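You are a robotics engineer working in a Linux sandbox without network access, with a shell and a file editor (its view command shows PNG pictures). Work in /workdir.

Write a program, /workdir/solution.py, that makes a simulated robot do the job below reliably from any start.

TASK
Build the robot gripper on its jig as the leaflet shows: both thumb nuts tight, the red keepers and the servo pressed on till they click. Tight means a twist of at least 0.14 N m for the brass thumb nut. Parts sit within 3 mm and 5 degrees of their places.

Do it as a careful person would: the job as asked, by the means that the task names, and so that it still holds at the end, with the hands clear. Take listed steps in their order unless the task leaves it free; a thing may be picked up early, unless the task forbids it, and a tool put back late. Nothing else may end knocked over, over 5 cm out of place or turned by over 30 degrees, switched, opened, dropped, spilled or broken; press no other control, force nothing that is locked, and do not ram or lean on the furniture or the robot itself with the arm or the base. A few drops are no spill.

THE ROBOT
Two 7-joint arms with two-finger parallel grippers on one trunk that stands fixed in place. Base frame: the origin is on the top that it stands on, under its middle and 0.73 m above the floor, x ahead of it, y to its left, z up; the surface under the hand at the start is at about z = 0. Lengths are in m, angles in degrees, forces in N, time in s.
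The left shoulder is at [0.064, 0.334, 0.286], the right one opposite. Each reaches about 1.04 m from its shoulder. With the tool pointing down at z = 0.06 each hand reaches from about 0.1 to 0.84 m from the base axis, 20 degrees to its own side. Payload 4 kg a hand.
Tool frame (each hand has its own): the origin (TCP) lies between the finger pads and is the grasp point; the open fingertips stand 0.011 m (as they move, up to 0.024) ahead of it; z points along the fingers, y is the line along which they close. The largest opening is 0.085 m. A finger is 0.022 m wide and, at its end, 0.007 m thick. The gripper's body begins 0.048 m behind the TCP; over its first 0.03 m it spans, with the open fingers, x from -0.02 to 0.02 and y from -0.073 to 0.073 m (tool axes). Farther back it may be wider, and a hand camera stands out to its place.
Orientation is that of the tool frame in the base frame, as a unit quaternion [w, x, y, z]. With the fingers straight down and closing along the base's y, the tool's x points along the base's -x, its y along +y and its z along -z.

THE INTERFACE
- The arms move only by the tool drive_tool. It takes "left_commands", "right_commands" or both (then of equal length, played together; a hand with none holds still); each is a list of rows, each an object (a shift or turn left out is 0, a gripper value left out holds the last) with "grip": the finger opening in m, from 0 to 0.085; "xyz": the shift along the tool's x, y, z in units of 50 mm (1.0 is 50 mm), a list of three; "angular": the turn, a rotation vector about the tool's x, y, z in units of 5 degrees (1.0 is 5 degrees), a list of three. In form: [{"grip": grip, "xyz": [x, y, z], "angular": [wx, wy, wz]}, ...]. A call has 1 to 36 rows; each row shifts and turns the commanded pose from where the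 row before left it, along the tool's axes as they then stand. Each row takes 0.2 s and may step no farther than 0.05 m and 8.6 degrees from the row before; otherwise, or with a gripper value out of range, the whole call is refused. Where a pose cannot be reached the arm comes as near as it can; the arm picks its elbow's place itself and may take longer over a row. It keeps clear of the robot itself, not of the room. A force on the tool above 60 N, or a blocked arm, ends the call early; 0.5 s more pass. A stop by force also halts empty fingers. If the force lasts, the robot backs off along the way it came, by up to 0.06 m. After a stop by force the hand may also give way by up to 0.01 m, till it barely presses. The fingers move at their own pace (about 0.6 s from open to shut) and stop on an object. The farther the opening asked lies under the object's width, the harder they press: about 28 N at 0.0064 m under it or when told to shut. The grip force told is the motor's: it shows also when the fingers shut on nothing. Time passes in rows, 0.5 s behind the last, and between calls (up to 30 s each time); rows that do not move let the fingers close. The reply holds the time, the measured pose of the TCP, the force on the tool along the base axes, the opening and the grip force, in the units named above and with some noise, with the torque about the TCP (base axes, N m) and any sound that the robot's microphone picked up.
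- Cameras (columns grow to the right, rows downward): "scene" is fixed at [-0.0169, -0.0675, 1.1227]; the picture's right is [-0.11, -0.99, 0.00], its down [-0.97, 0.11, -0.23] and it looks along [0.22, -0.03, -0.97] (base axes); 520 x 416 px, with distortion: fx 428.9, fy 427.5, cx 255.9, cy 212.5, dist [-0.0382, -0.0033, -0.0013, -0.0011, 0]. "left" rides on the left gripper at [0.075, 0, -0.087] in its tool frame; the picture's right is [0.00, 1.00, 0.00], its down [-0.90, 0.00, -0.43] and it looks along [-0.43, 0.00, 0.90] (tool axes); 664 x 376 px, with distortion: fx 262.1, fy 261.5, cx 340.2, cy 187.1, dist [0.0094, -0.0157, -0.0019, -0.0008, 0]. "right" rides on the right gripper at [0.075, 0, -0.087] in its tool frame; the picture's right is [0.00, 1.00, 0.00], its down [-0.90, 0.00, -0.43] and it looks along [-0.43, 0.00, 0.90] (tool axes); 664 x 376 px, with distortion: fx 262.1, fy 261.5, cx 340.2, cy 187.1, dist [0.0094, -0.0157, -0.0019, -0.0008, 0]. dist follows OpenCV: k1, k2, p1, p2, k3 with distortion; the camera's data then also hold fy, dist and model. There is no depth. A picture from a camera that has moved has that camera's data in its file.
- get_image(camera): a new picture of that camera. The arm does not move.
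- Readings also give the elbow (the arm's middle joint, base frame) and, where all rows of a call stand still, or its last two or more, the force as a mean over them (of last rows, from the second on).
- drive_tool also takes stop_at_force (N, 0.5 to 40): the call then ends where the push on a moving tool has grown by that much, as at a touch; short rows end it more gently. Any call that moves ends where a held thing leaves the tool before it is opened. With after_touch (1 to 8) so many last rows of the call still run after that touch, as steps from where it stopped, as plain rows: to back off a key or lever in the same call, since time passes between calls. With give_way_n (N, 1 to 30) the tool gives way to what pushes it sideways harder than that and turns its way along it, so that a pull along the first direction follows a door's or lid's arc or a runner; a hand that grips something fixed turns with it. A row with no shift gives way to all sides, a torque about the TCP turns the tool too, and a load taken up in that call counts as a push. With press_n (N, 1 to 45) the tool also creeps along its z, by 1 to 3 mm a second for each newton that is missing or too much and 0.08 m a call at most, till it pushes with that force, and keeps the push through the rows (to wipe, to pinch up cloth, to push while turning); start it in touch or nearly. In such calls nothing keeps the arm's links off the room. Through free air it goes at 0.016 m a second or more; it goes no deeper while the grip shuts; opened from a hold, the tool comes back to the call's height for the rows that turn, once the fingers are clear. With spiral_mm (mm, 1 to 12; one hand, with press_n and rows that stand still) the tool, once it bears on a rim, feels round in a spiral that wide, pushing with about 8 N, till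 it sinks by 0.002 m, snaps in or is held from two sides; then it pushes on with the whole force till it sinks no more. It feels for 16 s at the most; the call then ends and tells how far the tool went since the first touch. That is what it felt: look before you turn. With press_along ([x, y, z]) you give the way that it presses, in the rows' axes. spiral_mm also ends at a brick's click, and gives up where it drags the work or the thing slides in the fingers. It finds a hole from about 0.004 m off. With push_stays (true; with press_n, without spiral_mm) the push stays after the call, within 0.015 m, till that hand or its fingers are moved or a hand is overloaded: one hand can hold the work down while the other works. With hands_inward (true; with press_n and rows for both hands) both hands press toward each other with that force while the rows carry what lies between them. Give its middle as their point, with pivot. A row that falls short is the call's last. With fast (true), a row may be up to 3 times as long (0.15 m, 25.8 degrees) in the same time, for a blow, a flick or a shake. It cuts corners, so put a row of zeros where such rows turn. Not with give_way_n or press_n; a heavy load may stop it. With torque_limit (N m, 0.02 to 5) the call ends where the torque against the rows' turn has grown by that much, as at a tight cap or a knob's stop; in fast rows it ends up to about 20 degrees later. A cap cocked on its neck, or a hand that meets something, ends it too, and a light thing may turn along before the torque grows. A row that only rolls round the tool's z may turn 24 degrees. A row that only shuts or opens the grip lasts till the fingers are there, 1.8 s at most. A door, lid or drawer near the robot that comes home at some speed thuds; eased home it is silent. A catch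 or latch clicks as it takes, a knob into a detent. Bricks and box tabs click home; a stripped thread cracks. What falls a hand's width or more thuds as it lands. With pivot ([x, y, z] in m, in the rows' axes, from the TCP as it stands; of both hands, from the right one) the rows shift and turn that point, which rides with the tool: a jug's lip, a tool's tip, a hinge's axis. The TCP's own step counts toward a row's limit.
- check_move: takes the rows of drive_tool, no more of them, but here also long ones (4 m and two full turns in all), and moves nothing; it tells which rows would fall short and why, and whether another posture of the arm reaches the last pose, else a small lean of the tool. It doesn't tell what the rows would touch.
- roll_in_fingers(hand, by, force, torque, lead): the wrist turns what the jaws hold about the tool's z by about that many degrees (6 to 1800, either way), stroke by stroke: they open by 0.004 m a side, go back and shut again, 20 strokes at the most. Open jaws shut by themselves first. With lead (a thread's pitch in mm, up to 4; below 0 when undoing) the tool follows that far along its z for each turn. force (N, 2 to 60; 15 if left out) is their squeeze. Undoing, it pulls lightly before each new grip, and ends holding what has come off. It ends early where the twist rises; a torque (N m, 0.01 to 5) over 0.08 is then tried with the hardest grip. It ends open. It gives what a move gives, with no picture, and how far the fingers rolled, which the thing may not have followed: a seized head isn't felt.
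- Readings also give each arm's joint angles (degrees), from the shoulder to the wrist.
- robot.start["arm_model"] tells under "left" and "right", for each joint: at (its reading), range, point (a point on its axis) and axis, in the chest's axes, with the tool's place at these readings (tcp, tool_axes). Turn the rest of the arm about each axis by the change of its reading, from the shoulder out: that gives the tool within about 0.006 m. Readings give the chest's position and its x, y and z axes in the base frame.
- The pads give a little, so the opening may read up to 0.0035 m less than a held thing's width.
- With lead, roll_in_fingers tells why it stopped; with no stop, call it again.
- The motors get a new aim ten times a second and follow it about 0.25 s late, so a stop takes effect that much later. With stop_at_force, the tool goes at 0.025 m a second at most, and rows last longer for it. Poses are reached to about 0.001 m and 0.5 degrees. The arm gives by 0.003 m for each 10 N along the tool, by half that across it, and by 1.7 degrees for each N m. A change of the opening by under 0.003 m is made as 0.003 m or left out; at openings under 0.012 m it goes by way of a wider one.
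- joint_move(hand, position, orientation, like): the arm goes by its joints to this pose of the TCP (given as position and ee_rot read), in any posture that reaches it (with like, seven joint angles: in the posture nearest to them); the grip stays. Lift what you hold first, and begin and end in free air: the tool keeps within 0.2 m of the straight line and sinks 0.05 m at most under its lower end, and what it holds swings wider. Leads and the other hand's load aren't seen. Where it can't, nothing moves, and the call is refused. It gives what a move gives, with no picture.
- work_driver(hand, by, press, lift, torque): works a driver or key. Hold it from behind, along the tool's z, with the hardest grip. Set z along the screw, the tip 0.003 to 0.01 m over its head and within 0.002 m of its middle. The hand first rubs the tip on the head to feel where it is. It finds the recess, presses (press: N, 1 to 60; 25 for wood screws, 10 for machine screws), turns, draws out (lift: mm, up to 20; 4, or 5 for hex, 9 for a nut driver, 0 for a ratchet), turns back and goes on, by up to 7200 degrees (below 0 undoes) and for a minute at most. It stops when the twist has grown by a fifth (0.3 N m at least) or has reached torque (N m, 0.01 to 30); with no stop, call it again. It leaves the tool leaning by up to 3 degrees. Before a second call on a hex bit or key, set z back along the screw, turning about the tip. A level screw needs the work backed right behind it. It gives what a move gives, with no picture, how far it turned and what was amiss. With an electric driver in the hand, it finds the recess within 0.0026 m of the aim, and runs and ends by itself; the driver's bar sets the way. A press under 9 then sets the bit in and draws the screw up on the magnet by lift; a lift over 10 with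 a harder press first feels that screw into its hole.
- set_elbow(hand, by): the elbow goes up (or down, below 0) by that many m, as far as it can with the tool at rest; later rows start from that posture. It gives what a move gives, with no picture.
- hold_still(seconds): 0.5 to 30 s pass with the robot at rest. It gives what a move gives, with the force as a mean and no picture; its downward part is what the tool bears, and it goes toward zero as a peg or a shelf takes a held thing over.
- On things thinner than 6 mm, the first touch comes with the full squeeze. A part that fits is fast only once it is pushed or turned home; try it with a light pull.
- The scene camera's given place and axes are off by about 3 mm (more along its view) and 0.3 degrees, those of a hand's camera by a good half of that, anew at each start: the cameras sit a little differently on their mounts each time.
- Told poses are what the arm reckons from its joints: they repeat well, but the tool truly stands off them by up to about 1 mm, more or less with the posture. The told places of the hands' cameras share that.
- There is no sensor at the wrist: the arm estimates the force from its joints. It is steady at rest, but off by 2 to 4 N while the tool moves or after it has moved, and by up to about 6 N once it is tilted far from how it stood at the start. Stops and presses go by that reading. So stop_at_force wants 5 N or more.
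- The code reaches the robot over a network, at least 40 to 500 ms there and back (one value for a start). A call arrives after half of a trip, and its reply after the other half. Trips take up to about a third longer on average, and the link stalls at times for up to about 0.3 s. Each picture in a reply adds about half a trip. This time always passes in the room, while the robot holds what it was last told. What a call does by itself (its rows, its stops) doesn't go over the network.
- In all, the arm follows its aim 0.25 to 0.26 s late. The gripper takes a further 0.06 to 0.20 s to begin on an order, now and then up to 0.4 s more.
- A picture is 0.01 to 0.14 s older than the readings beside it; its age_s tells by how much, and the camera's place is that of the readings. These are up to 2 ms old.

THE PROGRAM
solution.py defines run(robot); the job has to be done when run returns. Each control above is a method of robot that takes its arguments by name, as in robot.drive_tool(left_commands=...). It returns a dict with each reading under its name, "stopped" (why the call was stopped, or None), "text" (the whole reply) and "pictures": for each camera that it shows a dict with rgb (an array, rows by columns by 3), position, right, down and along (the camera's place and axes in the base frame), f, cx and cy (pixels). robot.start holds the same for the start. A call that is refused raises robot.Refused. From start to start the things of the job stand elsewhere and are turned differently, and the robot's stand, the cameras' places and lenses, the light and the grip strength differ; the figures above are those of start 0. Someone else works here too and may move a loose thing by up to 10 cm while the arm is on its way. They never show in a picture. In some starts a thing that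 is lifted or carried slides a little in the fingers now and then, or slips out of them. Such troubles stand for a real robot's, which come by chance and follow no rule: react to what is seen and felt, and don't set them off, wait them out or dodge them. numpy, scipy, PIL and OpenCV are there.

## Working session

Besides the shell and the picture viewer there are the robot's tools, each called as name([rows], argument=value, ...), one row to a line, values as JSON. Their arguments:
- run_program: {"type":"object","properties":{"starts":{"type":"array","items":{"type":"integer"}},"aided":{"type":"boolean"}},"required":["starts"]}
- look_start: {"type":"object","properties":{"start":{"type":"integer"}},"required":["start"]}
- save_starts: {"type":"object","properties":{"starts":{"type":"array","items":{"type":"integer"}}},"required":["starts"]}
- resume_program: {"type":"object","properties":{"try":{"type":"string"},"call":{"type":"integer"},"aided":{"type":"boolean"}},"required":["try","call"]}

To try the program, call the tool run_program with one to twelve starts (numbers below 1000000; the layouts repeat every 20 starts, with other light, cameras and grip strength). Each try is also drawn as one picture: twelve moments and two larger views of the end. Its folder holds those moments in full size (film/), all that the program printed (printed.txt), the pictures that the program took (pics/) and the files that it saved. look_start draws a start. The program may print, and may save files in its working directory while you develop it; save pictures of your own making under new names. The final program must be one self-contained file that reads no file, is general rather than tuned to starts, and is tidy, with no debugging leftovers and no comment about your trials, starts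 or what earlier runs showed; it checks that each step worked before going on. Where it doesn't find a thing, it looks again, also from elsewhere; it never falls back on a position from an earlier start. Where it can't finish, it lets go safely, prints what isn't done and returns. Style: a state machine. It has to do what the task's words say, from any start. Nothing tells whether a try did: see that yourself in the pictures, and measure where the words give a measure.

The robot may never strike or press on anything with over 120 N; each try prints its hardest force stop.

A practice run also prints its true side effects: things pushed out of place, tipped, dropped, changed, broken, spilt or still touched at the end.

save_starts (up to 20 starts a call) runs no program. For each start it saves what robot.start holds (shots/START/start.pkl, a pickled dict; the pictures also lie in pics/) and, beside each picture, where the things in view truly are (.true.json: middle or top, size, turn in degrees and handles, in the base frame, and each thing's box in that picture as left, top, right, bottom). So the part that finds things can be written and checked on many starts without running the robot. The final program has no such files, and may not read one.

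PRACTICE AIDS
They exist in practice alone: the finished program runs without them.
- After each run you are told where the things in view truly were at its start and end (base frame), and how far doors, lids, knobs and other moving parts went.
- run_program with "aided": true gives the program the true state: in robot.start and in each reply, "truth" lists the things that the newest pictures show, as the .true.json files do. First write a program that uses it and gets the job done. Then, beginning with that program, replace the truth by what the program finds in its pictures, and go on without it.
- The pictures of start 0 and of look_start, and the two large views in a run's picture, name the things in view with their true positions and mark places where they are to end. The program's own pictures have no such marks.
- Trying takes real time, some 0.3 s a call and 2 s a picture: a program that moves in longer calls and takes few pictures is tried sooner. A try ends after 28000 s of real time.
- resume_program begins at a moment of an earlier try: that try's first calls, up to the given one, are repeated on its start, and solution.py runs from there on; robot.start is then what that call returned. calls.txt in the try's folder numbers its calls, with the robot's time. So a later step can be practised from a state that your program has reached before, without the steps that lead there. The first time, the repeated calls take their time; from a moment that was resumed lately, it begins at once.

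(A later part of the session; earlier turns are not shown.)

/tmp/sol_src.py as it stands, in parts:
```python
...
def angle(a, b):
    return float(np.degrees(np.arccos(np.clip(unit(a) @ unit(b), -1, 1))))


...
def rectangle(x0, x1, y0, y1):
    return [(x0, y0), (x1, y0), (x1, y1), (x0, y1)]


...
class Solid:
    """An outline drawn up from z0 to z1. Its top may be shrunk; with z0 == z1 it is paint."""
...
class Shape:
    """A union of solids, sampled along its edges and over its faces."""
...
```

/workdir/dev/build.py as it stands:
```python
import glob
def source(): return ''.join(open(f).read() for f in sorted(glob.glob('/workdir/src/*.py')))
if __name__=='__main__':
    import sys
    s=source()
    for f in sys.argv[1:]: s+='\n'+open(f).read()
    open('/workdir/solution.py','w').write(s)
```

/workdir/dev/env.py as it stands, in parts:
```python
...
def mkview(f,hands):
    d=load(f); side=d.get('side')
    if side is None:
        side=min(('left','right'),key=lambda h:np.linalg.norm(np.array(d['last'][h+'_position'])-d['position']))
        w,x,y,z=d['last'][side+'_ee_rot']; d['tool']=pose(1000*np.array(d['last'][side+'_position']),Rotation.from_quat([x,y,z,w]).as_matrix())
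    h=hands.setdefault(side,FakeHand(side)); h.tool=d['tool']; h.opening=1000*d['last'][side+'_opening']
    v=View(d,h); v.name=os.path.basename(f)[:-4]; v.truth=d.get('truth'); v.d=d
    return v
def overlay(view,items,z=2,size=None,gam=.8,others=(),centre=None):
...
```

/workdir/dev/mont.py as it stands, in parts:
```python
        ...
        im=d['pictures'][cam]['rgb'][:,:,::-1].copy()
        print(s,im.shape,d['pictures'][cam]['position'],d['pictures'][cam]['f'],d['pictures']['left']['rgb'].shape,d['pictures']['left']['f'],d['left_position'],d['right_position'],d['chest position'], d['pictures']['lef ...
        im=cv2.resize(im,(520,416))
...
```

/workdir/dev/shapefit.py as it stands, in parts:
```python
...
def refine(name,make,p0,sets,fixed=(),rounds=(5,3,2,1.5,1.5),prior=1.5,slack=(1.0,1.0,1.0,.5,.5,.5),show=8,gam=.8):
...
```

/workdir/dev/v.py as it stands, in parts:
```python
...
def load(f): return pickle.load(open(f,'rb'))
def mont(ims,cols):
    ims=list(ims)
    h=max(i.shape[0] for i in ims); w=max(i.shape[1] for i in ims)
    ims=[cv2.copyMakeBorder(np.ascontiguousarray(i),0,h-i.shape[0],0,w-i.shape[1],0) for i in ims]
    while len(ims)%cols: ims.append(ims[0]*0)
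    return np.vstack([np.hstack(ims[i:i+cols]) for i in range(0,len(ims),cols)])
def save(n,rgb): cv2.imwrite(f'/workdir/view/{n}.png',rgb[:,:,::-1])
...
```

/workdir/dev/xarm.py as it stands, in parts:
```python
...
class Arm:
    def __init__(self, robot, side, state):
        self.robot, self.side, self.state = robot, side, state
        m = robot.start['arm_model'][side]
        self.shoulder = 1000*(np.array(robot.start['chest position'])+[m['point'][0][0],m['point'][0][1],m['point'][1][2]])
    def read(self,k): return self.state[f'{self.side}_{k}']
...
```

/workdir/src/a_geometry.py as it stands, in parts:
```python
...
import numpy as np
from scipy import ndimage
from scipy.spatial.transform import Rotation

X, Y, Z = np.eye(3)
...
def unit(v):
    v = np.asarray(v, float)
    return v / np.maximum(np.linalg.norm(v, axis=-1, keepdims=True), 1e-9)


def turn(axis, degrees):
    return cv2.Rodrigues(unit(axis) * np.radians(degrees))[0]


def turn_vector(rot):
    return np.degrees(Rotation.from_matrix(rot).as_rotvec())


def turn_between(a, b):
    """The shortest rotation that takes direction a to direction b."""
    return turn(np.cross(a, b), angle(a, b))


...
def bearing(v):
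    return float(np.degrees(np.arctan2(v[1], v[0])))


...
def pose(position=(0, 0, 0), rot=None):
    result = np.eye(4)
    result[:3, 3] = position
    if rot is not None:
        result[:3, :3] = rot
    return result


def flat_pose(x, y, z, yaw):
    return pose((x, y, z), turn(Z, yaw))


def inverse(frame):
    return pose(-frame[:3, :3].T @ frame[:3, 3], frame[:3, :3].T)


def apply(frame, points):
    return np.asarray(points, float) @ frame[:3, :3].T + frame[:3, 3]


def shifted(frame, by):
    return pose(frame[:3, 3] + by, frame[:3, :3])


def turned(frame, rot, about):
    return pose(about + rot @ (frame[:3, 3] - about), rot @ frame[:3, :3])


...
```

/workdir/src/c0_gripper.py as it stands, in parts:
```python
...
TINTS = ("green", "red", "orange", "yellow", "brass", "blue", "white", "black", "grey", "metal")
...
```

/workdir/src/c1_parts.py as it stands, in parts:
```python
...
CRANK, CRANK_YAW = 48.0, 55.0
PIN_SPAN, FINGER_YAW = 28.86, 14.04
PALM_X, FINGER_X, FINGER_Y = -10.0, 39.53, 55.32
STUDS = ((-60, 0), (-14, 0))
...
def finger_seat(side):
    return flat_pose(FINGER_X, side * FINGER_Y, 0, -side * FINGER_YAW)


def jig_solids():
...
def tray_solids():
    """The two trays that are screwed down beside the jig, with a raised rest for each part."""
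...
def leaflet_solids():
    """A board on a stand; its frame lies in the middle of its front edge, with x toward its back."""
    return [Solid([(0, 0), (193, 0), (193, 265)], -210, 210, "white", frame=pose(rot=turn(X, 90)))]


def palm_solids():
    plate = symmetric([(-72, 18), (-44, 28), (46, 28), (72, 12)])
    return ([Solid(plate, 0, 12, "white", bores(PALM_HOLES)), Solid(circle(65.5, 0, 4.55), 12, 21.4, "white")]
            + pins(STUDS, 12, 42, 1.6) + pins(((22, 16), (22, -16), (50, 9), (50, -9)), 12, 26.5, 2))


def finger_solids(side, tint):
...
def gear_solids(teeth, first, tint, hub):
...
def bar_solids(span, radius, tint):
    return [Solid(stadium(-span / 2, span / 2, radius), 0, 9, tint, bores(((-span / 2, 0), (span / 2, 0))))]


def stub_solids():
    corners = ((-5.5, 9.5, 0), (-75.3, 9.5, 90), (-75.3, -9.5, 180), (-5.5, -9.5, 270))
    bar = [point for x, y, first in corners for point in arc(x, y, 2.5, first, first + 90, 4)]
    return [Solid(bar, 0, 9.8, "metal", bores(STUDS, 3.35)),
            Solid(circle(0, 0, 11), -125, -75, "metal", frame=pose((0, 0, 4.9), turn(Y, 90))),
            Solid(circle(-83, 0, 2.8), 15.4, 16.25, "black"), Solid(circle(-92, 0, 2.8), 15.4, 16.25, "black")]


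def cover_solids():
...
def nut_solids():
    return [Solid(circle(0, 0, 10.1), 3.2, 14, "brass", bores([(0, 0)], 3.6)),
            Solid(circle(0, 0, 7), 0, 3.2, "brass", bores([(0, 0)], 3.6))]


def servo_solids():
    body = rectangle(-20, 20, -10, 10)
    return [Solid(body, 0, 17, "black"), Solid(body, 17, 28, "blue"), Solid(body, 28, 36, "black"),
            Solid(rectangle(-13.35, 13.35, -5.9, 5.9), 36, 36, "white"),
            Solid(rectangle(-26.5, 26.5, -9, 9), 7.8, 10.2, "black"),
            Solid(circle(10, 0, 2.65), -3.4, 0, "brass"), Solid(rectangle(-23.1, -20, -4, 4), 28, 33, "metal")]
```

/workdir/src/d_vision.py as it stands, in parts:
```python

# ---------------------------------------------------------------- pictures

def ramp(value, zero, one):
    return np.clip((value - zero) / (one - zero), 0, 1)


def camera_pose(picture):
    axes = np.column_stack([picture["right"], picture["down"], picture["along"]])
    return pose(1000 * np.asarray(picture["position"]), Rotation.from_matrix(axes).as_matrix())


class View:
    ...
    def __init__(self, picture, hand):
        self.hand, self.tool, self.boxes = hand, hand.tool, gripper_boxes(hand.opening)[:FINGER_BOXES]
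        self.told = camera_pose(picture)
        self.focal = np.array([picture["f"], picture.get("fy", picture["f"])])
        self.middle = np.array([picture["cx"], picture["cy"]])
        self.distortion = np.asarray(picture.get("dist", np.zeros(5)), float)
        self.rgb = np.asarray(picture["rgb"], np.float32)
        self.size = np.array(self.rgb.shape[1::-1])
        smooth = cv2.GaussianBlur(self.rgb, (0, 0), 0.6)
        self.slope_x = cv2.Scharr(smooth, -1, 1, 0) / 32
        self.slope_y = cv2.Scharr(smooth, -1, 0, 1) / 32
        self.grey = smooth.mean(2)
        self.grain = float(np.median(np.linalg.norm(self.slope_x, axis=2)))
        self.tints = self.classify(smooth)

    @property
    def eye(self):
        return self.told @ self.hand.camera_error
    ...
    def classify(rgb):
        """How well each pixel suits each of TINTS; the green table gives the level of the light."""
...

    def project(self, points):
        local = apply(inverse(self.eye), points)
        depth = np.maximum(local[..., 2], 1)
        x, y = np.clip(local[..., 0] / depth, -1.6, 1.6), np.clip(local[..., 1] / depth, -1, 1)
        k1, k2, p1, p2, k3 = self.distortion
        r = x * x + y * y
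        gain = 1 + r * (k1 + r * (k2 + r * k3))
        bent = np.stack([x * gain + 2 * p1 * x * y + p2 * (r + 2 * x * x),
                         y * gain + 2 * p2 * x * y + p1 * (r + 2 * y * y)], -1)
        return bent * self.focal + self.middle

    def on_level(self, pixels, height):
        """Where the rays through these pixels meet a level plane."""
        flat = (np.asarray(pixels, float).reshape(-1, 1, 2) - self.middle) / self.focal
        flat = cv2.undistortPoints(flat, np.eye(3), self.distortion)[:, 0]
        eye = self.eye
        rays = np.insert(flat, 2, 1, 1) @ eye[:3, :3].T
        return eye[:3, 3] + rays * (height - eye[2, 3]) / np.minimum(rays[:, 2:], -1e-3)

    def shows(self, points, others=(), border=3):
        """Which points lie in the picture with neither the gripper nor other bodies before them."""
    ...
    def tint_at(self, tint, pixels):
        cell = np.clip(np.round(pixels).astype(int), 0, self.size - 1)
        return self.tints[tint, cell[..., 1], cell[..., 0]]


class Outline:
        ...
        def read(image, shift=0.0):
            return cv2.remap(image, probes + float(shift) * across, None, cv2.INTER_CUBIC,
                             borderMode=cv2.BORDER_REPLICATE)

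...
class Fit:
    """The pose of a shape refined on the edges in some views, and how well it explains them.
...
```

```bash
cd /workdir
cat > src/c2_kinds.py <<'E'


class Kind:
    """A sort of part: its shape, the colours that give it away, and how it may lie and be held.

    A grip is a point, the line along which the jaws close there, and a cost. A likeness is a turn
    that leaves the shape as it is. `entry` is how far above its seat the part first meets a pin.
    """

    def __init__(self, name, solids, tints, grips, entry, likenesses=(), fixing="set"):
        self.name, self.shape, self.grips, self.entry, self.fixing = name, Shape(solids), grips, entry, fixing
        self.tints = [TINTS.index(tint) for tint in tints]
        self.round = fixing == "screw"
        self.likenesses = [np.eye(4)] + [turned(np.eye(4), rot, self.shape.centre) for rot in likenesses]
        self.ups = [Z, Y] if len(likenesses) == 3 else [Z, Y, -Z] if self.round else [Z, Y, -Y, -Z]


def across(y, z, places, yaw=90, cost=0.0):
    """Grips along a part; the farther from the first place, the dearer."""
    return [(np.array([x, y, z], float), turn(Z, yaw) @ X, cost + abs(x - places[0]) / 8) for x in places]


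def leaflet_steps():
    """The parts in the order of the leaflet, each with its seat in the jig's frame."""
    flips = [turn(axis, 180) for axis in (X, Y, Z)]
    palm = Kind("palm plate", palm_solids(), ["white"], across(0, 6, (0, -15, 15, -30, 30)), 8)
    link = Kind("orange link", bar_solids(CRANK, 6.25, "orange"), ["orange"],
                across(0, 4.5, (0, -7, 7, -14, 14, -21, 21, -28, 28)) + across(0, 4.5, [0], 0, 6), 17.5, flips)
    keeper = Kind("red keeper", bar_solids(PIN_SPAN, 7.5, "red"), ["red"],
                  across(0, 4.5, (0, -6, 6, -12, 12, -18, 18)) + across(0, 4.5, [0], 0, 6), 8.5, flips, "press")
    stub = Kind("wrist stub", stub_solids(), ["white"], across(0, 4.9, (-48, -37, -60, -25, -104)), 30)
    cover = Kind("cover plate", cover_solids(), ["white"],
                 across(0, 5, (-24, -37, -50)) + across(3.4, 5, [23], cost=2), 20.5)
    nut = Kind("thumb nut", nut_solids(), ["brass"], [across(0, 8.5, [0], yaw)[0] for yaw in range(0, 180, 15)],
               10.5, [turn(Z, yaw) for yaw in range(15, 360, 15)], "screw")
    servo = Kind("servo", servo_solids(), ["black", "blue"],
                 across(0, 26, (0, -8, 8)) + across(0, 22, [0], 0, 6), 10, fixing="press")
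    fingers, gears = {}, {}
    for side, tint, teeth, first in ((-1, "blue", 6, 88.85), (1, "yellow", 5, 170)):
        grips = (across(-1.3 * side, 6, [43], 90 - 5 * side) + across(0, 6, [17], cost=3)
                 + across(0, 21, [PIN_SPAN / 2], 0, 8))
        fingers[side] = Kind(f"{tint}-dot finger", finger_solids(side, tint), ["white"], grips, 8)
        gears[side] = Kind(f"{tint} gear arm", gear_solids(teeth, first, tint, side > 0), [tint],
                           across(0, 4.5, (27, 33, 40, 48)), 17.5)
    return ([(palm, flat_pose(PALM_X, 0, 0, 0))]
            + [(fingers[side], finger_seat(side)) for side in (-1, 1)]
            + [(link, flat_pose(PALM_X + 50, 9 * side, 12, side * CRANK_YAW) @ pose((CRANK / 2, 0, 0)))
               for side in (-1, 1)]
            + [(gears[side], flat_pose(PALM_X + 22, 16 * side, 12, side * CRANK_YAW)) for side in (-1, 1)]
            + [(stub, flat_pose(PALM_X, 0, 12, 0))]
            + [(keeper, finger_seat(side) @ pose((PIN_SPAN / 2, 0, 21))) for side in (-1, 1)]
            + [(cover, flat_pose(PALM_X, 0, 21.8, 0))]
            + [(nut, flat_pose(PALM_X + x, y, 31.8, 0)) for x, y in STUDS]
            + [(servo, flat_pose(PALM_X + 22, 6, 31.8, 90))])


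class Body:
    """A thing in the room, with its pose where that is known, and the berth to give it."""

    def __init__(self, shape, frame=None, berth=0.0):
        self.shape, self.pose, self.berth = shape, frame, berth

    @property
    def centre(self):
        return apply(self.pose, self.shape.centre)


class Part(Body):
    def __init__(self, kind, seat):
        super().__init__(kind.shape)
        self.kind, self.seat, self.mounted, self.fixed = kind, seat, False, False
E
cat > src/e_search.py <<'E'


# ---------------------------------------------------------------- finding things

class TablePlan:
    """A map of where any of the views shows the bare green table."""
    CELL, CORNER, SIZE = 4.0, np.array([-100.0, -1000.0]), (250, 500)

    def __init__(self, views):
        cells = np.mgrid[:self.SIZE[0], :self.SIZE[1]].reshape(2, -1).T
        points = np.insert(self.CORNER + cells * self.CELL, 2, 4, 1)
        green = np.full(len(points), -1.0)
        for view in views:
            seen = view.shows(points)
            green[seen] = np.maximum(green[seen], view.tint_at(TINTS.index("green"), view.project(points[seen])))
        self.covered = np.where(green < 0, 0, 1 - 2 * green).reshape(self.SIZE).astype(np.float32)

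    def drawn(self, outlines, frame, corner, size):
        mask = np.zeros(size, np.uint8)
        for outline in outlines:
            cells = (apply(frame, np.insert(outline, 2, 0, 1))[:, :2] - corner) / self.CELL
            cv2.fillPoly(mask, [np.round(cells[:, ::-1]).astype(np.int32)], 1)
        return mask

    def locate(self, outlines):
        """The pose at which these outlines cover the table with green all round them."""
        half = int(np.linalg.norm(np.vstack(outlines), axis=1).max() / self.CELL) + 8
        best = (0.0, None)
        for yaw in range(0, 360, 3):
            inside = self.drawn(outlines, flat_pose(0, 0, 0, yaw), -half * self.CELL, (2 * half + 1,) * 2)
            ring = cv2.dilate(inside, np.ones((9, 9))) - inside
            scores = cv2.filter2D(self.covered, -1, inside / inside.sum() - ring / ring.sum(),
                                  borderType=cv2.BORDER_CONSTANT)
            if scores.max() > best[0]:
                x, y = self.CORNER + self.CELL * np.array(np.unravel_index(scores.argmax(), self.SIZE))
                best = (scores.max(), flat_pose(x, y, 0, yaw))
        self.last = best[0]
        if best[0] < 1.0:
            return None
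        self.covered[self.drawn(outlines, best[1], self.CORNER, self.SIZE) > 0] = 0
        return best[1]


def calibrate(jig, views, others=()):
    """Finds how each camera sits on its mount, such that all views agree on one level jig."""
    hands = list({view.hand.side: view.hand for view in views}.values())
    fits = [Fit(jig.shape, jig.pose, [view], others, (4, 4, 4, 1, 1, 1), most=1500) for view in views]
    fits = [fit for fit in fits if fit.edges > 0.35 and fit.in_sight > 0.25]
    arm_play = np.diag(np.square([0.4, 0.4, 0.4, 0.1, 0.1, 0.1]))
    weights = [np.linalg.cholesky(np.linalg.inv(np.linalg.inv(fit.certainty) + arm_play)).T for fit in fits]

    def unpack(values):
        errors = [pose(v[:3], turn(v[3:], np.linalg.norm(v[3:]))) for v in values[3:].reshape(-1, 6)]
        return jig.pose @ flat_pose(values[0], values[1], 0, values[2]), errors

    def misfit(values):
        frame, errors = unpack(values)
        terms = [values[:3] / 20, values[3:] / np.tile([3, 3, 3, 0.25, 0.25, 0.25], len(hands))]
        for fit, weight in zip(fits, weights):
            view = fit.views[0]
            seen = view.told @ errors[hands.index(view.hand)] @ inverse(view.eye) @ fit.pose
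            terms.append(weight @ np.append(seen[:3, 3] - frame[:3, 3], turn_vector(seen[:3, :3] @ frame[:3, :3].T)))
        return np.concatenate(terms)

    jig.pose, errors = unpack(least_squares(misfit, np.zeros(3 + 6 * len(hands))).x)
    for hand, error in zip(hands, errors):
        hand.camera_error = error
    return len(fits)


def blobs(kind, view, wanted):
    """The patches of a kind's colour in a view, each as its middle on the table and its radius."""
    mask = (view.tints[kind.tints].max(0) > 0.5) & view.open
    count, labels, stats, middles = cv2.connectedComponentsWithStats(
        cv2.morphologyEx(mask.astype(np.uint8), cv2.MORPH_OPEN, np.ones((3, 3))))
    for i in range(1, count):
        middle = view.on_level(middles[i], 15)[0]
        scale = view.scale_at(middle)
        radius = np.hypot(stats[i, 2], stats[i, 3]) / 2 / scale
        if stats[i, 4] / scale ** 2 > 4 * kind.shape.radius and radius < 160 and wanted(middle):
            yield middle, radius


def placements(kind, view, up, middle, spread):
    """The poses, with `up` upward and within `spread` of a point, whose outline suits a view best."""
    shape = kind.shape
    lying = turn(X, 180) if up[2] < -0.99 else turn_between(up, Z)
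    spins = 1 if kind.round and abs(up[2]) > 0.99 else int(12 + 1.1 * shape.radius)
    rots = np.array([turn(Z, yaw) @ lying for yaw in np.arange(spins) * 360 / spins])
    centre = view.on_level(view.project(middle), 6 - ((shape.corners - shape.centre) @ up).min())[0]
    scale, anchor = view.scale_at(centre), view.project(centre)
    grid = np.mgrid[-spread:spread + 1:2.5, -spread:spread + 1:2.5].reshape(2, -1).T
    grid = np.round(scale * grid[np.linalg.norm(grid, axis=1) <= spread]).astype(int)
    maps, found = view.search_maps(), []
    for rot in rots:
        frame = pose(centre - rot @ shape.centre, rot)
        layers, pixels, weights = template(shape, frame, view)
        alive = grid
        for count in (24, len(layers)):
            cells = np.clip(pixels[:count] + alive[:, None], 0, view.size - 1)
            scores = maps[layers[:count], cells[..., 1], cells[..., 0]] @ weights[:count]
            alive = alive[np.argsort(-scores)[:40]]
        found.append((scores.max(), shifted(frame, view.on_level(anchor + alive[0], centre[2])[0] - centre)))
    scores = np.array([score for score, _ in found])
    peaks = np.flatnonzero(scores >= ndimage.maximum_filter1d(scores, spins // 6 + 1, mode="wrap"))
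    return sorted((found[i] for i in peaks), key=lambda item: -item[0])[:3]


def template(shape, frame, view):
    """Probes for a shape at a pose: the layer of the search maps, the pixel and the weight of each."""
    eye = apply(inverse(frame), view.eye[:3, 3])
    edges, faces = slice(0, 260), slice(0, 90)
    rays = eye - shape.points[edges]
    first, second = np.sum(shape.first[edges] * rays, 1) > 0, np.sum(shape.second[edges] * rays, 1) > 0
    rim = np.flatnonzero(first != (second & ~shape.paint[edges]))
    front = np.flatnonzero(np.sum(shape.face_normals[faces] * unit(eye - shape.face_points[faces]), 1) > 0.5)
    points = np.vstack([shape.points[rim], shape.points[rim] + shape.steps[rim], shape.face_points[front]])
    start, end, inside = np.split(view.project(apply(frame, points)), [len(rim), 2 * len(rim)])
    along = end - start
    slant = np.round(np.arctan2(along[:, 0], -along[:, 1]) * SLANTS / np.pi).astype(int) % SLANTS
    lengths = np.linalg.norm(along, axis=1)
    order = np.argsort(np.append(rim / edges.stop, front / faces.stop))
    return (np.append(len(TINTS) + slant, shape.face_tint[front])[order],
            np.round(np.vstack([start, inside])).astype(int)[order],
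            np.append(0.65 * lengths / lengths.sum(), np.full(len(front), 0.35 / max(len(front), 1)))[order])


def best_views(shape, frame, views, most=4):
    points = apply(frame, shape.face_points[:30])
    worth = np.array([view.shows(points).mean() * view.scale_at(points.mean(0)) for view in views])
    return [views[i] for i in np.argsort(-worth)[:most] if worth[i] > 0.35 * worth.max()]


def sightings(kind, views, ups, wanted, others):
    """Fits of a kind of part to whatever has its colour in the views, the best first."""
    shape, rough, fits = kind.shape, [], []
    for view in views:
        for middle, radius in blobs(kind, view, wanted):
            spread = min(10 + abs(radius - shape.radius), 70)
            rough += [(score, frame, view) for up in ups for score, frame in placements(kind, view, up, middle, spread)]
    rough.sort(key=lambda item: -item[0])
    tried = []
    for score, frame, view in rough:
        centre = apply(frame, shape.centre)
        if score < 0.45 or sum(np.linalg.norm(centre - other) < shape.radius for other in tried) >= 6:
            continue
        tried.append(centre)
        scale = view.scale_at(centre)
        first = Fit(shape, frame, [view], others, (8, 8, 8, 15, 15, 15), None, scale * np.array([5, 4, 3]), 200)
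        if first.score > 0.15:
            fits.append(Fit(shape, first.pose, best_views(shape, first.pose, views), others, most=300))
    return sorted(fits, key=lambda fit: -fit.score)
E
python3 - <<'E'
p='/workdir/src/d_vision.py'; s=open(p).read()
s=s.replace('''def ramp(value''','''SLANTS = 6


def ramp(value''',1)
s=s.replace('''        self.tints = self.classify(smooth)

''','''        self.tints = self.classify(smooth)
        self.open, self.maps = self.past_gripper(), None

''')
s=s.replace('''    def project(self, points):''','''    def past_gripper(self):
        mask = np.ones(self.grey.shape, np.uint8)
        for box in self.boxes[:6]:
            corners = self.project(apply(self.tool, list(itertools.product(*box.T))))
            cv2.fillConvexPoly(mask, cv2.convexHull(np.round(corners).astype(np.int32)), 0)
        mask[[0, -1]] = mask[:, [0, -1]] = 0
        return mask > 0

    def search_maps(self):
        """The tints, and for each of SLANTS directions how near a pixel is to such an edge."""
        if self.maps is None:
            width = 1 + 2 * round(1.6 * self.focal[0] / self.eye[2, 3])
            layers = list(self.tints)
            for slant in np.arange(SLANTS) * np.pi / SLANTS:
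                cos, sin = float(np.cos(slant)), float(np.sin(slant))
                slope = np.linalg.norm(self.slope_x * cos + self.slope_y * sin, axis=2)
                skew = np.linalg.norm(self.slope_x * sin - self.slope_y * cos, axis=2)
                strength = np.maximum(slope - 1.5 * skew - 1.5 * self.grain, 0) / (self.grey + 40)
                near = cv2.dilate(strength / (strength + 0.04), np.ones((width, width)))
                layers.append(cv2.blur(near, (width, width)))
            self.maps = np.where(self.open, layers, 0.35).astype(np.float16)
        return self.maps

    def scale_at(self, point):
        """Pixels for each mm."""
        return self.focal[0] / max(apply(inverse(self.eye), point)[2], 30)

    def project(self, points):''')
open(p,'w').write(s)
p='/workdir/src/a_geometry.py'; s=open(p).read()
s=s.replace("from scipy import ndimage\n","from scipy import ndimage\nfrom scipy.optimize import least_squares\n")
open(p,'w').write(s)
E
cat > dev/det.py <<'E'
from env import *
import sys
t=time.time(); STEPS=leaflet_steps(); KINDS=list({k.name:k for k,_ in STEPS}.values()); JIG=Shape(jig_solids(),1,2.); LEAF=Shape(leaflet_solids(),6,10.); print('models',time.time()-t)
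NAMES={'palm plate':'white palm plate','blue-dot finger':'blue-dot gripper finger','yellow-dot finger':'yellow-dot gripper finger','orange link':'orange link','blue gear arm':'blue gear arm','yellow gear arm':'yellow gear arm','wrist stub':'aluminium wrist stub','red keeper':'red pin keeper','cover plate':'white cover plate','thumb nut':'brass thumb nut','servo':'black servo'}
def views_of(st):
    h={}; vs=[mkview(f,h) for f in sorted(glob.glob(f'/workdir/runs/00[69]_start{st}/*.pkl'))]
    tr={}
    for v in vs:
        for t in v.truth: tr[(t['name'],tuple(np.round(t['centre'],2)))]=t
    return vs,h,list(tr.values())
def setup(st):
    vs,h,tr=views_of(st); t=time.time(); plan=TablePlan(vs)
    b=plan.locate([rectangle(-144,144,-77,77)]+[rectangle(x-140,x+140,-83,173) for x in(-320,320)]); s1=plan.last
    l=plan.locate([rectangle(0,193,-210,210)]); s2=plan.last
    jig=Body(JIG,shifted(b,8*Z)); jig.pose=Fit(JIG,jig.pose,best_views(JIG,jig.pose,vs),slack=(9,9,.001,.001,.001,3)).pose
    n=calibrate(jig,vs)
    L=[t for t in tr if t['name']=='leaflet'][0]
    print(st,'bench',round(s1,2),jig.pose[:3,3],round(bearing(jig.pose[:3,0]),2),n,'leaf',round(s2,2),None if l is None else (apply(l,(96,0,0))[:2]-1000*np.array(L['centre'][:2]),round(bearing(l[:3,0])),L['yaw']+90),[np.round(np.append(x.camera_error[:3,3],turn_vector(x.camera_error[:3,:3])),1).tolist() for x in h.values()],round(time.time()-t,1))
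    return vs,tr,jig,l,plan
if __name__=='__main__':
    for st in range(20): setup(st)
E
python3 dev/det.py
```

```text
models 0.6908707618713379
0 bench 1.79 [319.73 -51.22   8.  ] -90.15 7 leaf 1.31 (array([-4., -2.]), 0, -1.0) [[1.2, -0.2, 1.2, 0.1, 0.1, 0.2], [0.3, 3.0, -1.9, 0.3, -0.0, 0.0]] 4.5
1 bench 1.84 [269.86  -0.08   8.  ] -89.97 6 leaf 1.33 (array([ 1., -1.]), 0, 1.0) [[1.8, 2.0, -3.2, 0.3, -0.1, -0.2], [0.5, 2.8, -2.2, 0.2, -0.1, -0.1]] 4.5
2 bench 1.78 [320.76  -0.68   8.  ] -89.95 6 leaf 1.23 (array([0., 0.]), 0, 0.0) [[0.9, 3.1, -0.9, 0.2, 0.1, -0.2], [2.4, 4.4, -0.7, 0.3, 0.1, -0.0]] 4.4
3 bench 1.7 [269.68 -49.98   8.  ] -90.15 7 leaf 1.38 (array([ 0., -1.]), 0, -1.0) [[1.6, 1.3, -0.6, 0.1, -0.3, 0.2], [0.9, 2.0, -3.8, 0.1, 0.1, 0.0]] 4.8
4 bench 1.79 [319.72  50.53   8.  ] -89.97 6 leaf 1.27 (array([ 0., -1.]), 0, 1.0) [[1.7, 2.2, -2.7, 0.2, 0.1, -0.2], [0.4, 2.2, 0.0, 0.2, 0.1, -0.2]] 5.5
5 bench 1.78 [319.78  49.33   8.  ] -90.15 6 leaf 1.23 (array([1., 0.]), 0, 1.0) [[1.9, 2.1, 0.6, 0.2, 0.0, -0.1], [1.9, -0.9, 0.5, 0.1, -0.1, 0.0]] 5.7
6 bench 1.77 [320.12 149.87   8.  ] -90.25 6 leaf 1.29 (array([-2.,  2.]), 0, 0.0) [[0.4, 0.8, -0.6, 0.1, -0.1, -0.0], [0.2, 3.3, -2.6, 0.2, -0.2, 0.2]] 5.0
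7 bench 1.86 [319.05  -0.66   8.  ] -89.99 6 leaf 1.35 (array([-0.87, -0.02]), -177, 4.0) [[0.9, 0.4, -0.7, 0.2, -0.1, 0.1], [2.3, 1.7, -1.5, 0.3, -0.0, 0.2]] 4.6
8 bench 1.84 [320.08 100.76   8.  ] -89.98 7 leaf 1.37 (array([-1.,  1.]), 0, 0.0) [[1.2, 0.6, -3.1, -0.0, -0.1, -0.0], [-1.4, 2.5, -0.2, 0.2, -0.1, -0.1]] 4.2
9 bench 1.81 [319.08 150.51   8.  ] -90.03 6 leaf 1.38 (array([-1.,  2.]), 0, 0.0) [[0.6, 3.1, -2.5, 0.2, 0.0, 0.2], [2.7, 3.7, 2.8, 0.3, 0.0, -0.1]] 4.7
10 bench 1.77 [270.52 150.7    8.  ] -89.91 6 leaf 1.21 (array([0., 3.]), 0, -1.0) [[1.1, 1.6, 0.3, 0.0, 0.1, -0.1], [-0.8, 1.8, 2.7, 0.3, 0.1, -0.0]] 4.0
11 bench 1.82 [319.91  99.73   8.  ] -89.87 7 leaf 1.25 (array([0., 0.]), 0, 0.0) [[-0.2, 2.0, -2.3, 0.4, 0.2, -0.3], [-1.8, 2.1, -1.0, 0.2, 0.1, -0.5]] 4.8
12 bench 1.83 [319.68  -0.83   8.  ] -90.19 6 leaf 1.33 (array([-5., -2.]), 0, -1.0) [[1.8, 0.8, -0.9, 0.3, 0.0, -0.1], [-1.4, 1.3, -2.9, 0.3, -0.1, 0.0]] 4.2
13 bench 1.71 [319.89 149.98   8.  ] -90.23 6 leaf 1.39 (array([2., 4.]), 0, 0.0) [[1.7, -0.7, -1.0, 0.2, -0.2, 0.0], [1.1, 3.1, 1.6, 0.2, -0.2, 0.3]] 4.3
14 bench 1.87 [320.46 -50.4    8.  ] -90.23 7 leaf 1.39 (array([ 0., -2.]), 0, 0.0) [[1.1, 0.6, -1.3, -0.0, -0.0, 0.1], [-0.2, 3.4, -3.1, 0.3, 0.0, 0.2]] 5.2
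15 bench 1.78 [319.27 100.34   8.  ] -90.03 7 leaf 1.3 (array([-3.87,  4.98]), -177, 3.0) [[-0.3, 0.7, -0.3, 0.2, -0.1, -0.2], [1.5, 0.3, -5.0, 0.2, 0.0, -0.1]] 4.4
16 bench 1.84 [320.07  49.7    8.  ] -89.82 6 leaf 1.28 (array([-1.,  0.]), 180, -1.0) [[0.3, 2.9, -2.0, 0.5, 0.1, -0.0], [0.5, 1.6, -1.4, 0.1, -0.1, -0.1]] 4.8
17 bench 1.79 [320.07 -50.69   8.  ] -90.22 7 leaf 1.37 (array([ 1.13, -2.98]), 177, -3.0) [[1.7, 2.0, 1.3, -0.1, 0.0, 0.1], [1.4, 2.0, -3.1, 0.4, 0.2, -0.1]] 5.2
18 bench 1.77 [320.13 -49.69   8.  ] -89.96 7 leaf 1.48 (array([-3., -1.]), 180, -1.0) [[0.3, 0.2, -1.1, 0.0, 0.1, -0.3], [0.3, 3.3, -4.2, 0.3, 0.1, -0.3]] 4.1
19 bench 1.75 [269.33 100.69   8.  ] -89.98 7 leaf 1.17 (array([-3.,  0.]), 180, -1.0) [[0.6, 0.9, -0.3, 0.2, 0.2, 0.0], [1.4, 1.1, -0.9, 0.3, 0.0, -0.1]] 4.6
```

```bash
cd /workdir && cat > /tmp/a.py <<'E'
import sys; sys.path.insert(0,'/workdir/dev')
from det import *
JP={0:(320,-50),1:(270,0),2:(320,0),3:(270,-50),4:(320,50),5:(320,50),6:(320,150),7:(320,0),8:(320,100),9:(320,150),10:(270,150),11:(320,100),12:(320,0),13:(320,150),14:(320,-50),15:(320,100),16:(320,50),17:(320,-50),18:(320,-50),19:(270,100)}
BEN=Shape(jig_solids()+tray_solids()[:2],2,3.)
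for sh in (JIG,BEN):
  E=[];P=[]
  for st in range(20):
    vs,h,tr=views_of(st)
    jig=Body(sh,flat_pose(*JP[st],8,-90)); calibrate(jig,vs); calibrate(jig,vs)
    E+=[np.append(x.camera_error[:3,3],turn_vector(x.camera_error[:3,:3])) for x in h.values()]; P.append([*(jig.pose[:2,3]-JP[st]),bearing(jig.pose[:3,0])+90])
  print(np.mean(E,0),np.std(E,0),np.mean(P,0),np.std(P,0))
h={}; vs=[mkview(f,h) for f in sorted(glob.glob('/workdir/runs/008_start7/jig*.pkl')+glob.glob('/workdir/runs/006_start7/*.pkl'))]
jig=Body(JIG,flat_pose(320,0,8,-90)); print(calibrate(jig,vs),calibrate(jig,vs),jig.pose[:3,3],[(x.side,x.camera_error[:3,3],turn_vector(x.camera_error[:3,:3])) for x in h.values()])
for v in vs:
    f=Fit(JIG,jig.pose,[v],most=1500); 
    if f.in_sight>.25: print(v.name,v.hand.side,f.pose[:3,3]-jig.pose[:3,3],turn_vector(f.pose[:3,:3]@jig.pose[:3,:3].T),round(f.edges,2),round(f.in_sight,2),v.eye[:3,3])
E
python3 /tmp/a.py
```

```text
models 0.5939176082611084
[ 0.8   1.98 -1.27  0.23  0.   -0.05] [1.11 1.32 1.95 0.13 0.12 0.19] [-0.16 -0.06 -0.05] [0.49 0.53 0.13]
[ 0.75  0.24  0.04 -0.04  0.02 -0.05] [1.24 1.41 2.06 0.17 0.16 0.19] [-0.1  -0.16 -0.04] [0.48 0.48 0.11]
24 24 [319.29  -0.75   8.  ] [('left', array([ 0.28, -1.12,  0.44]), array([-0.05,  0.02,  0.1 ])), ('right', array([ 2.28,  1.92, -1.63]), array([ 0.37, -0.01,  0.25]))]
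left0 left [-0.22 -0.4  -0.8 ] [ 0.35  0.16 -0.04] 0.7 0.91 [339.51 -80.73 320.43]
left4 left [0.52 1.84 4.74] [-1.02 -0.23  0.08] 0.7 0.42 [339.59 421.22 320.42]
left5 left [-0.4  -1.71 -2.75] [-0.7   0.06  0.03] 0.72 1.0 [340.49 170.82 320.12]
right0 right [-0.21  1.57 -0.34] [-0.8   0.22  0.1 ] 0.76 0.91 [343.79  78.97 324.49]
right4 right [-0.18  0.    0.55] [-0.14  0.07  0.1 ] 0.8 0.66 [ 336.72 -417.18  322.7 ]
right5 right [-0.11  0.76 -0.24] [-0.24  0.07 -0.01] 0.72 1.0 [ 337.62 -168.97  322.2 ]
jigA_0_-90 left [-0.    0.56  0.22] [-0.13  0.5  -0.06] 0.82 0.54 [300.18 -55.48 137.62]
jigA_0_0 left [-0.22  0.19  0.13] [-0.11  0.13  0.01] 0.84 0.66 [285.08 -69.62 137.12]
jigA_0_180 left [0.   0.05 0.12] [-0.25  0.24  0.05] 0.83 0.46 [315.23 -71.08 136.42]
jigA_0_90 left [-0.13 -0.16  0.13] [-0.1   0.5  -0.03] 0.82 0.63 [299.02 -84.53 136.93]
jigA_40_-150 left [-0.12 -0.09  0.33] [-0.01 -0.1  -0.01] 0.77 0.49 [372.9  -28.41  67.8 ]
jigA_40_-30 left [0.33 0.25 0.11] [0.07 0.01 0.12] 0.75 0.6 [227.28 -27.42  68.7 ]
jigA_40_-90 left [-0.   -0.03  0.41] [ 0.01 -0.01  0.01] 0.79 0.61 [300.39  13.97  68.2 ]
jigA_40_150 left [-0.38 -0.23  0.14] [-0.08 -0.24 -0.04] 0.74 0.66 [ 371.42 -112.49   68.1 ]
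jigA_40_30 left [0.01 0.26 0.12] [-0.06  0.01 -0.  ] 0.7 0.83 [ 226.7  -111.58   67.9 ]
jigA_40_90 left [0.   0.5  0.12] [-0.05 -0.08 -0.05] 0.74 0.77 [ 299.32 -155.28   67.6 ]
jigB_0_-90 left [0.1  0.23 0.48] [-0.    0.29  0.02] 0.79 0.62 [300.09  33.93 137.03]
jigB_0_0 left [-0.12 -0.29  0.13] [ 0.01 -0.06  0.02] 0.82 0.74 [284.58  20.48 137.72]
jigB_0_180 left [ 0.33 -0.13  0.15] [-0.1   0.15  0.03] 0.77 0.53 [313.83  19.92 137.03]
jigB_0_90 left [ 0.24 -0.39  0.41] [-0.17  0.54 -0.02] 0.79 0.33 [300.12   4.87 137.23]
jigC_0_-90 left [-0.02 -0.03 -0.72] [-0.43 -0.18 -0.09] 0.74 0.8 [299.98  36.92 234.32]
jigC_0_180 left [ 0.24 -0.12  0.1 ] [ 0.01 -0.2   0.  ] 0.73 0.79 [335.92  -0.89 235.92]
jigC_0_30 left [ 0.3  -0.46 -0.67] [ 0.03 -1.36 -0.03] 0.78 0.77 [295.08 -56.22 234.02]
jigC_0_90 left [ 0.3  -0.44 -1.01] [ 0.27 -1.03 -0.07] 0.75 0.64 [300.02 -36.22 234.62]
```

```bash
cd /workdir && cat > dev/det2.py <<'E'
from det import *
JP={0:(320,-50),1:(270,0),2:(320,0),3:(270,-50),4:(320,50),5:(320,50),6:(320,150),7:(320,0),8:(320,100),9:(320,150),10:(270,150),11:(320,100),12:(320,0),13:(320,150),14:(320,-50),15:(320,100),16:(320,50),17:(320,-50),18:(320,-50),19:(270,100)}
BEN=Shape(jig_solids()+tray_solids()[:2],2,3.)
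def quick(st):
    vs,h,tr=views_of(st); jig=Body(BEN,flat_pose(*JP[st],8,-90)); calibrate(jig,vs); calibrate(jig,vs)
    L=[t for t in tr if t['name']=='leaflet'][0]; leaf=Body(LEAF,flat_pose(*(1000*np.array(L['centre'][:2])),0,L['yaw']+90)@pose((-96,0,0)))
    return vs,tr,jig,leaf
if __name__=='__main__':
  for st in map(int,sys.argv[1:]):
    vs,tr,jig,leaf=quick(st)
    for k in KINDS:
        t=time.time()
        def wanted(p):
            q=apply(inverse(leaf.pose),p); return -50<p[0]<750 and abs(p[1]-jig.pose[1,3])<660 and not(q[0]>0 and abs(q[1])<210)
        fs=sightings(k,vs,k.ups[:3],wanted,[leaf]); keep=[]
        for f in fs:
            c=apply(f.pose,k.shape.centre)
            if all(np.linalg.norm(c-apply(g.pose,k.shape.centre))>8 for g in keep): keep.append(f)
        T=[x for x in tr if x['name']==NAMES[k.name]]; o=''
        for f in keep[:len(T)+1]:
            c=apply(f.pose,k.shape.centre); x=min(T,key=lambda x:np.linalg.norm(1000*np.array(x['centre'])-c)); d=c-1000*np.array(x['centre'])
            o+=f" | s{f.score:.2f} e{f.edges:.2f} c{f.colour:.2f} d{np.hypot(*d[:2]):.0f} z{d[2]:.0f} t{angle(f.pose[:3,2],Z):.0f}/{x['tilt']}"
        print(st,k.name[:10].ljust(10),f'{time.time()-t:.1f}s',len(fs),o,flush=True)
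E
python3 dev/det2.py 0 > /tmp/o0 & python3 dev/det2.py 10 > /tmp/o1; wait; cat /tmp/o0 /tmp/o1
```

```text
models 0.7083806991577148
0 palm plate 15.8s 45  | s0.77 e0.77 c1.00 d0 z1 t2/2 | s0.31 e0.44 c0.53 d914 z6 t83/2
0 blue-dot f 14.0s 72  | s0.66 e0.72 c0.86 d1 z-2 t1/0 | s0.43 e0.50 c0.77 d338 z-1 t2/0
0 yellow-dot 14.4s 69  | s0.70 e0.75 c0.89 d1 z-0 t1/0 | s0.37 e0.45 c0.72 d343 z-1 t6/0
0 orange lin 2.6s 25  | s0.87 e0.87 c1.00 d2 z1 t1/0 | s0.79 e0.80 c0.99 d3 z2 t107/90 | s0.23 e0.42 c0.23 d517 z-1 t13/0
0 blue gear  1.0s 6  | s0.62 e0.63 c0.97 d4 z-0 t1/0 | s0.30 e0.31 c0.92 d3 z5 t86/0
0 yellow gea 0.9s 6  | s0.60 e0.62 c0.95 d1 z-0 t1/0
0 wrist stub 15.5s 102  | s0.59 e0.68 c0.77 d1 z0 t2/1 | s0.51 e0.51 c0.99 d551 z7 t83/1
0 red keeper 0.8s 12  | s0.80 e0.80 c1.00 d2 z0 t1/0 | s0.77 e0.77 c0.99 d2 z0 t10/0
0 cover plat 15.3s 60  | s0.63 e0.63 c0.99 d1 z-1 t4/5 | s0.33 e0.35 c0.93 d547 z-11 t39/5
0 thumb nut  2.5s 50  | s0.68 e0.74 c0.86 d1 z-0 t5/0 | s0.58 e0.77 c0.59 d2 z0 t3/0 | s0.35 e0.46 c0.61 d208 z-1 t84/0
0 servo      11.3s 51  | s0.50 e0.56 c0.82 d2 z2 t6/7 | s0.22 e0.30 c0.56 d737 z-5 t88/7
models 0.8300275802612305
10 palm plate 16.9s 42  | s0.71 e0.71 c1.00 d2 z1 t0/0 | s0.24 e0.28 c0.79 d8 z-6 t91/0
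10 blue-dot f 13.9s 73  | s0.61 e0.68 c0.83 d2 z1 t3/3 | s0.39 e0.51 c0.61 d276 z3 t86/3
10 yellow-dot 13.6s 62  | s0.58 e0.60 c0.93 d1 z0 t87/87 | s0.37 e0.43 c0.77 d18 z-1 t94/87
10 orange lin 2.3s 28  | s0.79 e0.80 c0.98 d1 z-0 t10/0 | s0.73 e0.75 c0.97 d1 z1 t107/90 | s0.22 e0.43 c0.20 d708 z2 t9/0
10 blue gear  1.5s 9  | s0.59 e0.60 c0.96 d3 z1 t5/0 | s0.11 e0.28 c0.01 d134 z-4 t17/0
10 yellow gea 0.8s 6  | s0.48 e0.53 c0.82 d2 z-2 t4/26 | s0.31 e0.35 c0.82 d6 z5 t95/26
10 wrist stub 17.3s 109  | s0.54 e0.61 c0.81 d1 z0 t6/5 | s0.37 e0.38 c0.97 d116 z-2 t11/5
10 red keeper 0.9s 12  | s0.64 e0.65 c0.97 d0 z-1 t11/0 | s0.61 e0.62 c0.98 d1 z-1 t1/0
10 cover plat 15.6s 47  | s0.58 e0.58 c1.00 d1 z-1 t5/5 | s0.22 e0.30 c0.56 d115 z7 t98/5
10 thumb nut  3.1s 46  | s0.60 e0.72 c0.74 d1 z-0 t2/0 | s0.55 e0.71 c0.64 d1 z-0 t2/4 | s0.54 e0.54 c0.99 d142 z4 t86/0
10 servo      10.8s 40  | s0.40 e0.54 c0.56 d1 z0 t6/7 | s0.24 e0.34 c0.49 d6 z-6 t82/7
```

```bash
cd /workdir && cat > /tmp/a.py <<'E'
import sys; sys.path.insert(0,'/workdir/dev')
from det2 import *
from shapefit import refine
M=[]
for st in (0,3,8,11):
    vs,h,tr=views_of(st)
    for v in vs: m=inverse(v.tool)@v.told; M.append([*m[:3,3],angle(m[:3,2],Z),angle(m[:3,0],Y),v.d['age_s']])
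print(np.mean(M,0),np.std(M,0),np.ptp(M,axis=0)); print(vs[0].d['position'],vs[0].d['right'],vs[0].d['last']['left_ee_rot'])
def board(p): return [Solid(rectangle(0,p.H,-p.W,p.W),-p.t,0,'white',frame=pose((0,0,2),turn(Y,-54)))]
sets=[]
for st in (0,14,11):
    vs,tr,jig,leaf=quick(st); sets.append((best_views(LEAF,leaf.pose,vs,6),leaf.pose)); print(leaf.pose[:3,3])
    if st==0: v0=vs
p,sh,items,ims=refine('tray',board,dict(H=325,W=210,t=3),sets,fixed=('t',))
ims=[overlay(v,[(sh,items[0][2])],1) for v in v0 if v.name in('right4','right3','right1','left4')]
save('a',mont(ims,2))
E
python3 /tmp/a.py
```

```text
models 0.725475549697876
[ 75.11   0.01 -87.62  25.51   0.1    0.08] [0.62 0.56 0.25 0.08 0.05 0.03] [2.77 2.68 1.01 0.36 0.22 0.09]
[ 0.34 -0.08  0.32] [-1. -0.  0.] [0.001, 0.709, -0.706, 0.0]
[524.01 -48.32   0.  ]
[528. -50.   0.]
[528. 100.   0.]
tray set pose [523.31 -49.54   4.26] -1.5 7.5
tray set pose [527.61 -51.29   3.7 ] -0.0 4.7
tray set pose [525.98 100.85   5.62] 0.3 5.1
tray edges [0.95 0.95 0.94 0.94 0.92 0.94 0.95 0.94 0.93 0.94 0.93 0.92 0.94 0.93 0.84 0.77]
   H=324.97?,W=210.26?
```

```bash
cd /workdir && cat > /tmp/b.py <<'E'
import sys; sys.path.insert(0,'/workdir/dev')
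from det2 import *
for st in (0,8):
    vs,h,tr=views_of(st)
    for v in vs[:8]: m=inverse(v.tool)@v.told; print(st,v.name,m[:3,3],round(angle(m[:3,2],Z),2),v.d['age_s'],v.told[:3,3])
print([repr(float(x)) for x in vs[0].d['position']],[repr(float(x)) for x in vs[0].d['along']])
for st in range(0,20,4):
    s=pickle.load(open(f'/workdir/shots/{st}/start.pkl','rb'))
    for side in('left','right'):
        w,x,y,z=s[side+'_ee_rot']; T=pose(1000*np.array(s[side+'_position']),Rotation.from_quat([x,y,z,w]).as_matrix()); m=inverse(T)@camera_pose(s['pictures'][side]); print(m[:3,3],round(angle(m[:3,2],Z),2),end='')
    print(s['left_position'],s['right_position'],s['chest position'])
print(s['arm_model']['left']['range'],s['arm_model']['left']['point'][:2])
for f in sorted(glob.glob('/workdir/runs/008_start7/jigA*.pkl'))[:5]:
    v=mkview(f,{}); m=inverse(v.tool)@v.told; print(m[:3,3],end='')
E
python3 /tmp/b.py; tail -5 runs/009_start8/calls.txt | cut -c1-200; head -8 runs/009_start8/calls.txt | cut -c1-150
```

```text
models 0.6646738052368164
0 left0 [ 74.9  -0.3 -87.8] 25.45 0.073 [340.6 -80.3 320.8]
0 left1 [ 75.4   -0.51 -88.  ] 25.44 0.069 [340.3 169.7 320.5]
0 left2 [ 75.3  -0.3 -87.9] 25.45 0.094 [340.1 420.1 320.9]
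0 left3 [ 75.05   0.5  -87.59] 25.49 0.064 [340.9 669.7 321.4]
0 left4 [ 75.28   0.67 -87.8 ] 25.58 0.063 [340.  419.7 321.2]
0 left5 [ 75.23   0.18 -87.72] 25.58 0.078 [339.8 171.2 320.7]
0 right0 [ 74.18  -0.13 -87.11] 25.63 0.087 [339.5  79.3 319.5]
0 right1 [ 74.15  -0.05 -87.31] 25.55 0.073 [ 338.9 -171.   320.1]
8 left0 [ 74.88   0.02 -87.81] 25.58 0.097 [339.9 -79.9 320.2]
8 left1 [ 74.8    0.44 -87.9 ] 25.49 0.103 [339.9 170.6 320.6]
8 left2 [ 75.45  -0.17 -87.49] 25.68 0.098 [338.7 419.7 320.7]
8 left3 [ 74.7   -0.87 -88.  ] 25.33 0.114 [341.1 669.6 320.3]
8 left4 [ 76.05  -1.19 -87.79] 25.35 0.087 [339.2 420.  321.3]
8 left5 [ 75.72  -0.05 -87.69] 25.48 0.099 [338.3 171.  320.6]
8 right0 [ 75.6    1.27 -87.7 ] 25.32 0.081 [341.1  81.3 321.2]
8 right1 [ 75.58   0.52 -87.51] 25.53 0.107 [ 339.8 -169.8  319.7]
['0.3399', '-0.0799', '0.3202'] ['-0.0016', '0.433', '-0.9014']
[ 74.6   0.  -87.8] 25.45[ 75.18  -0.63 -87.55] 25.49[0.3756, -0.0185, 0.3465] [0.4122, -0.5212, 0.3041] [0.0001, -0.0, 0.2858]
[ 75.4   -0.25 -87.7 ] 25.49[ 75.22   0.5  -87.75] 25.46[0.4522, 0.0835, 0.3047] [0.4722, -0.4228, 0.33] [-0.0001, 0.0001, 0.2858]
[ 75.5    0.05 -87.6 ] 25.54[ 74.4   0.8 -87.4] 25.55[0.3759, -0.0082, 0.3463] [0.4538, -0.4677, 0.3118] [-0.0001, 0.0002, 0.2858]
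[ 75.    0.2 -87.7] 25.52[ 75.58  -1.1  -87.45] 25.55[0.5419, 0.0442, 0.291] [0.4375, -0.5132, 0.2902] [0.0, -0.0, 0.2858]
[ 75.2    0.05 -88.  ] 25.54[ 74.     1.03 -87.4 ] 25.52[0.5434, -0.0047, 0.2826] [0.4995, -0.3803, 0.317] [0.0001, -0.0002, 0.2857]
[[-175.0, 175.0], [-126.0, 126.0], [-175.0, 175.0], [2.0, 145.0], [-175.0, 175.0], [-117.0, 117.0], [-175.0, 175.0]] [[0.06, 0.33, -0.1283], [0.0624, 0.3348, 0.0]]
[ 74.88  -0.27 -88.01][ 75.2   0.1 -87.6][ 74.78   0.3  -87.95][ 75.37   0.14 -87.58][ 74.47   0.05 -87.69]27 44.5 s check_move
28 44.8 s check_move
29 45.0 s check_move
30 45.3 s check_move
31 45.6 s check_move
1 2.1 s drive_tool
2 2.4 s get_image
3 5.0 s drive_tool
4 5.3 s get_image
5 7.6 s drive_tool
6 7.9 s get_image
7 11.4 s drive_tool
8 11.7 s get_image
```

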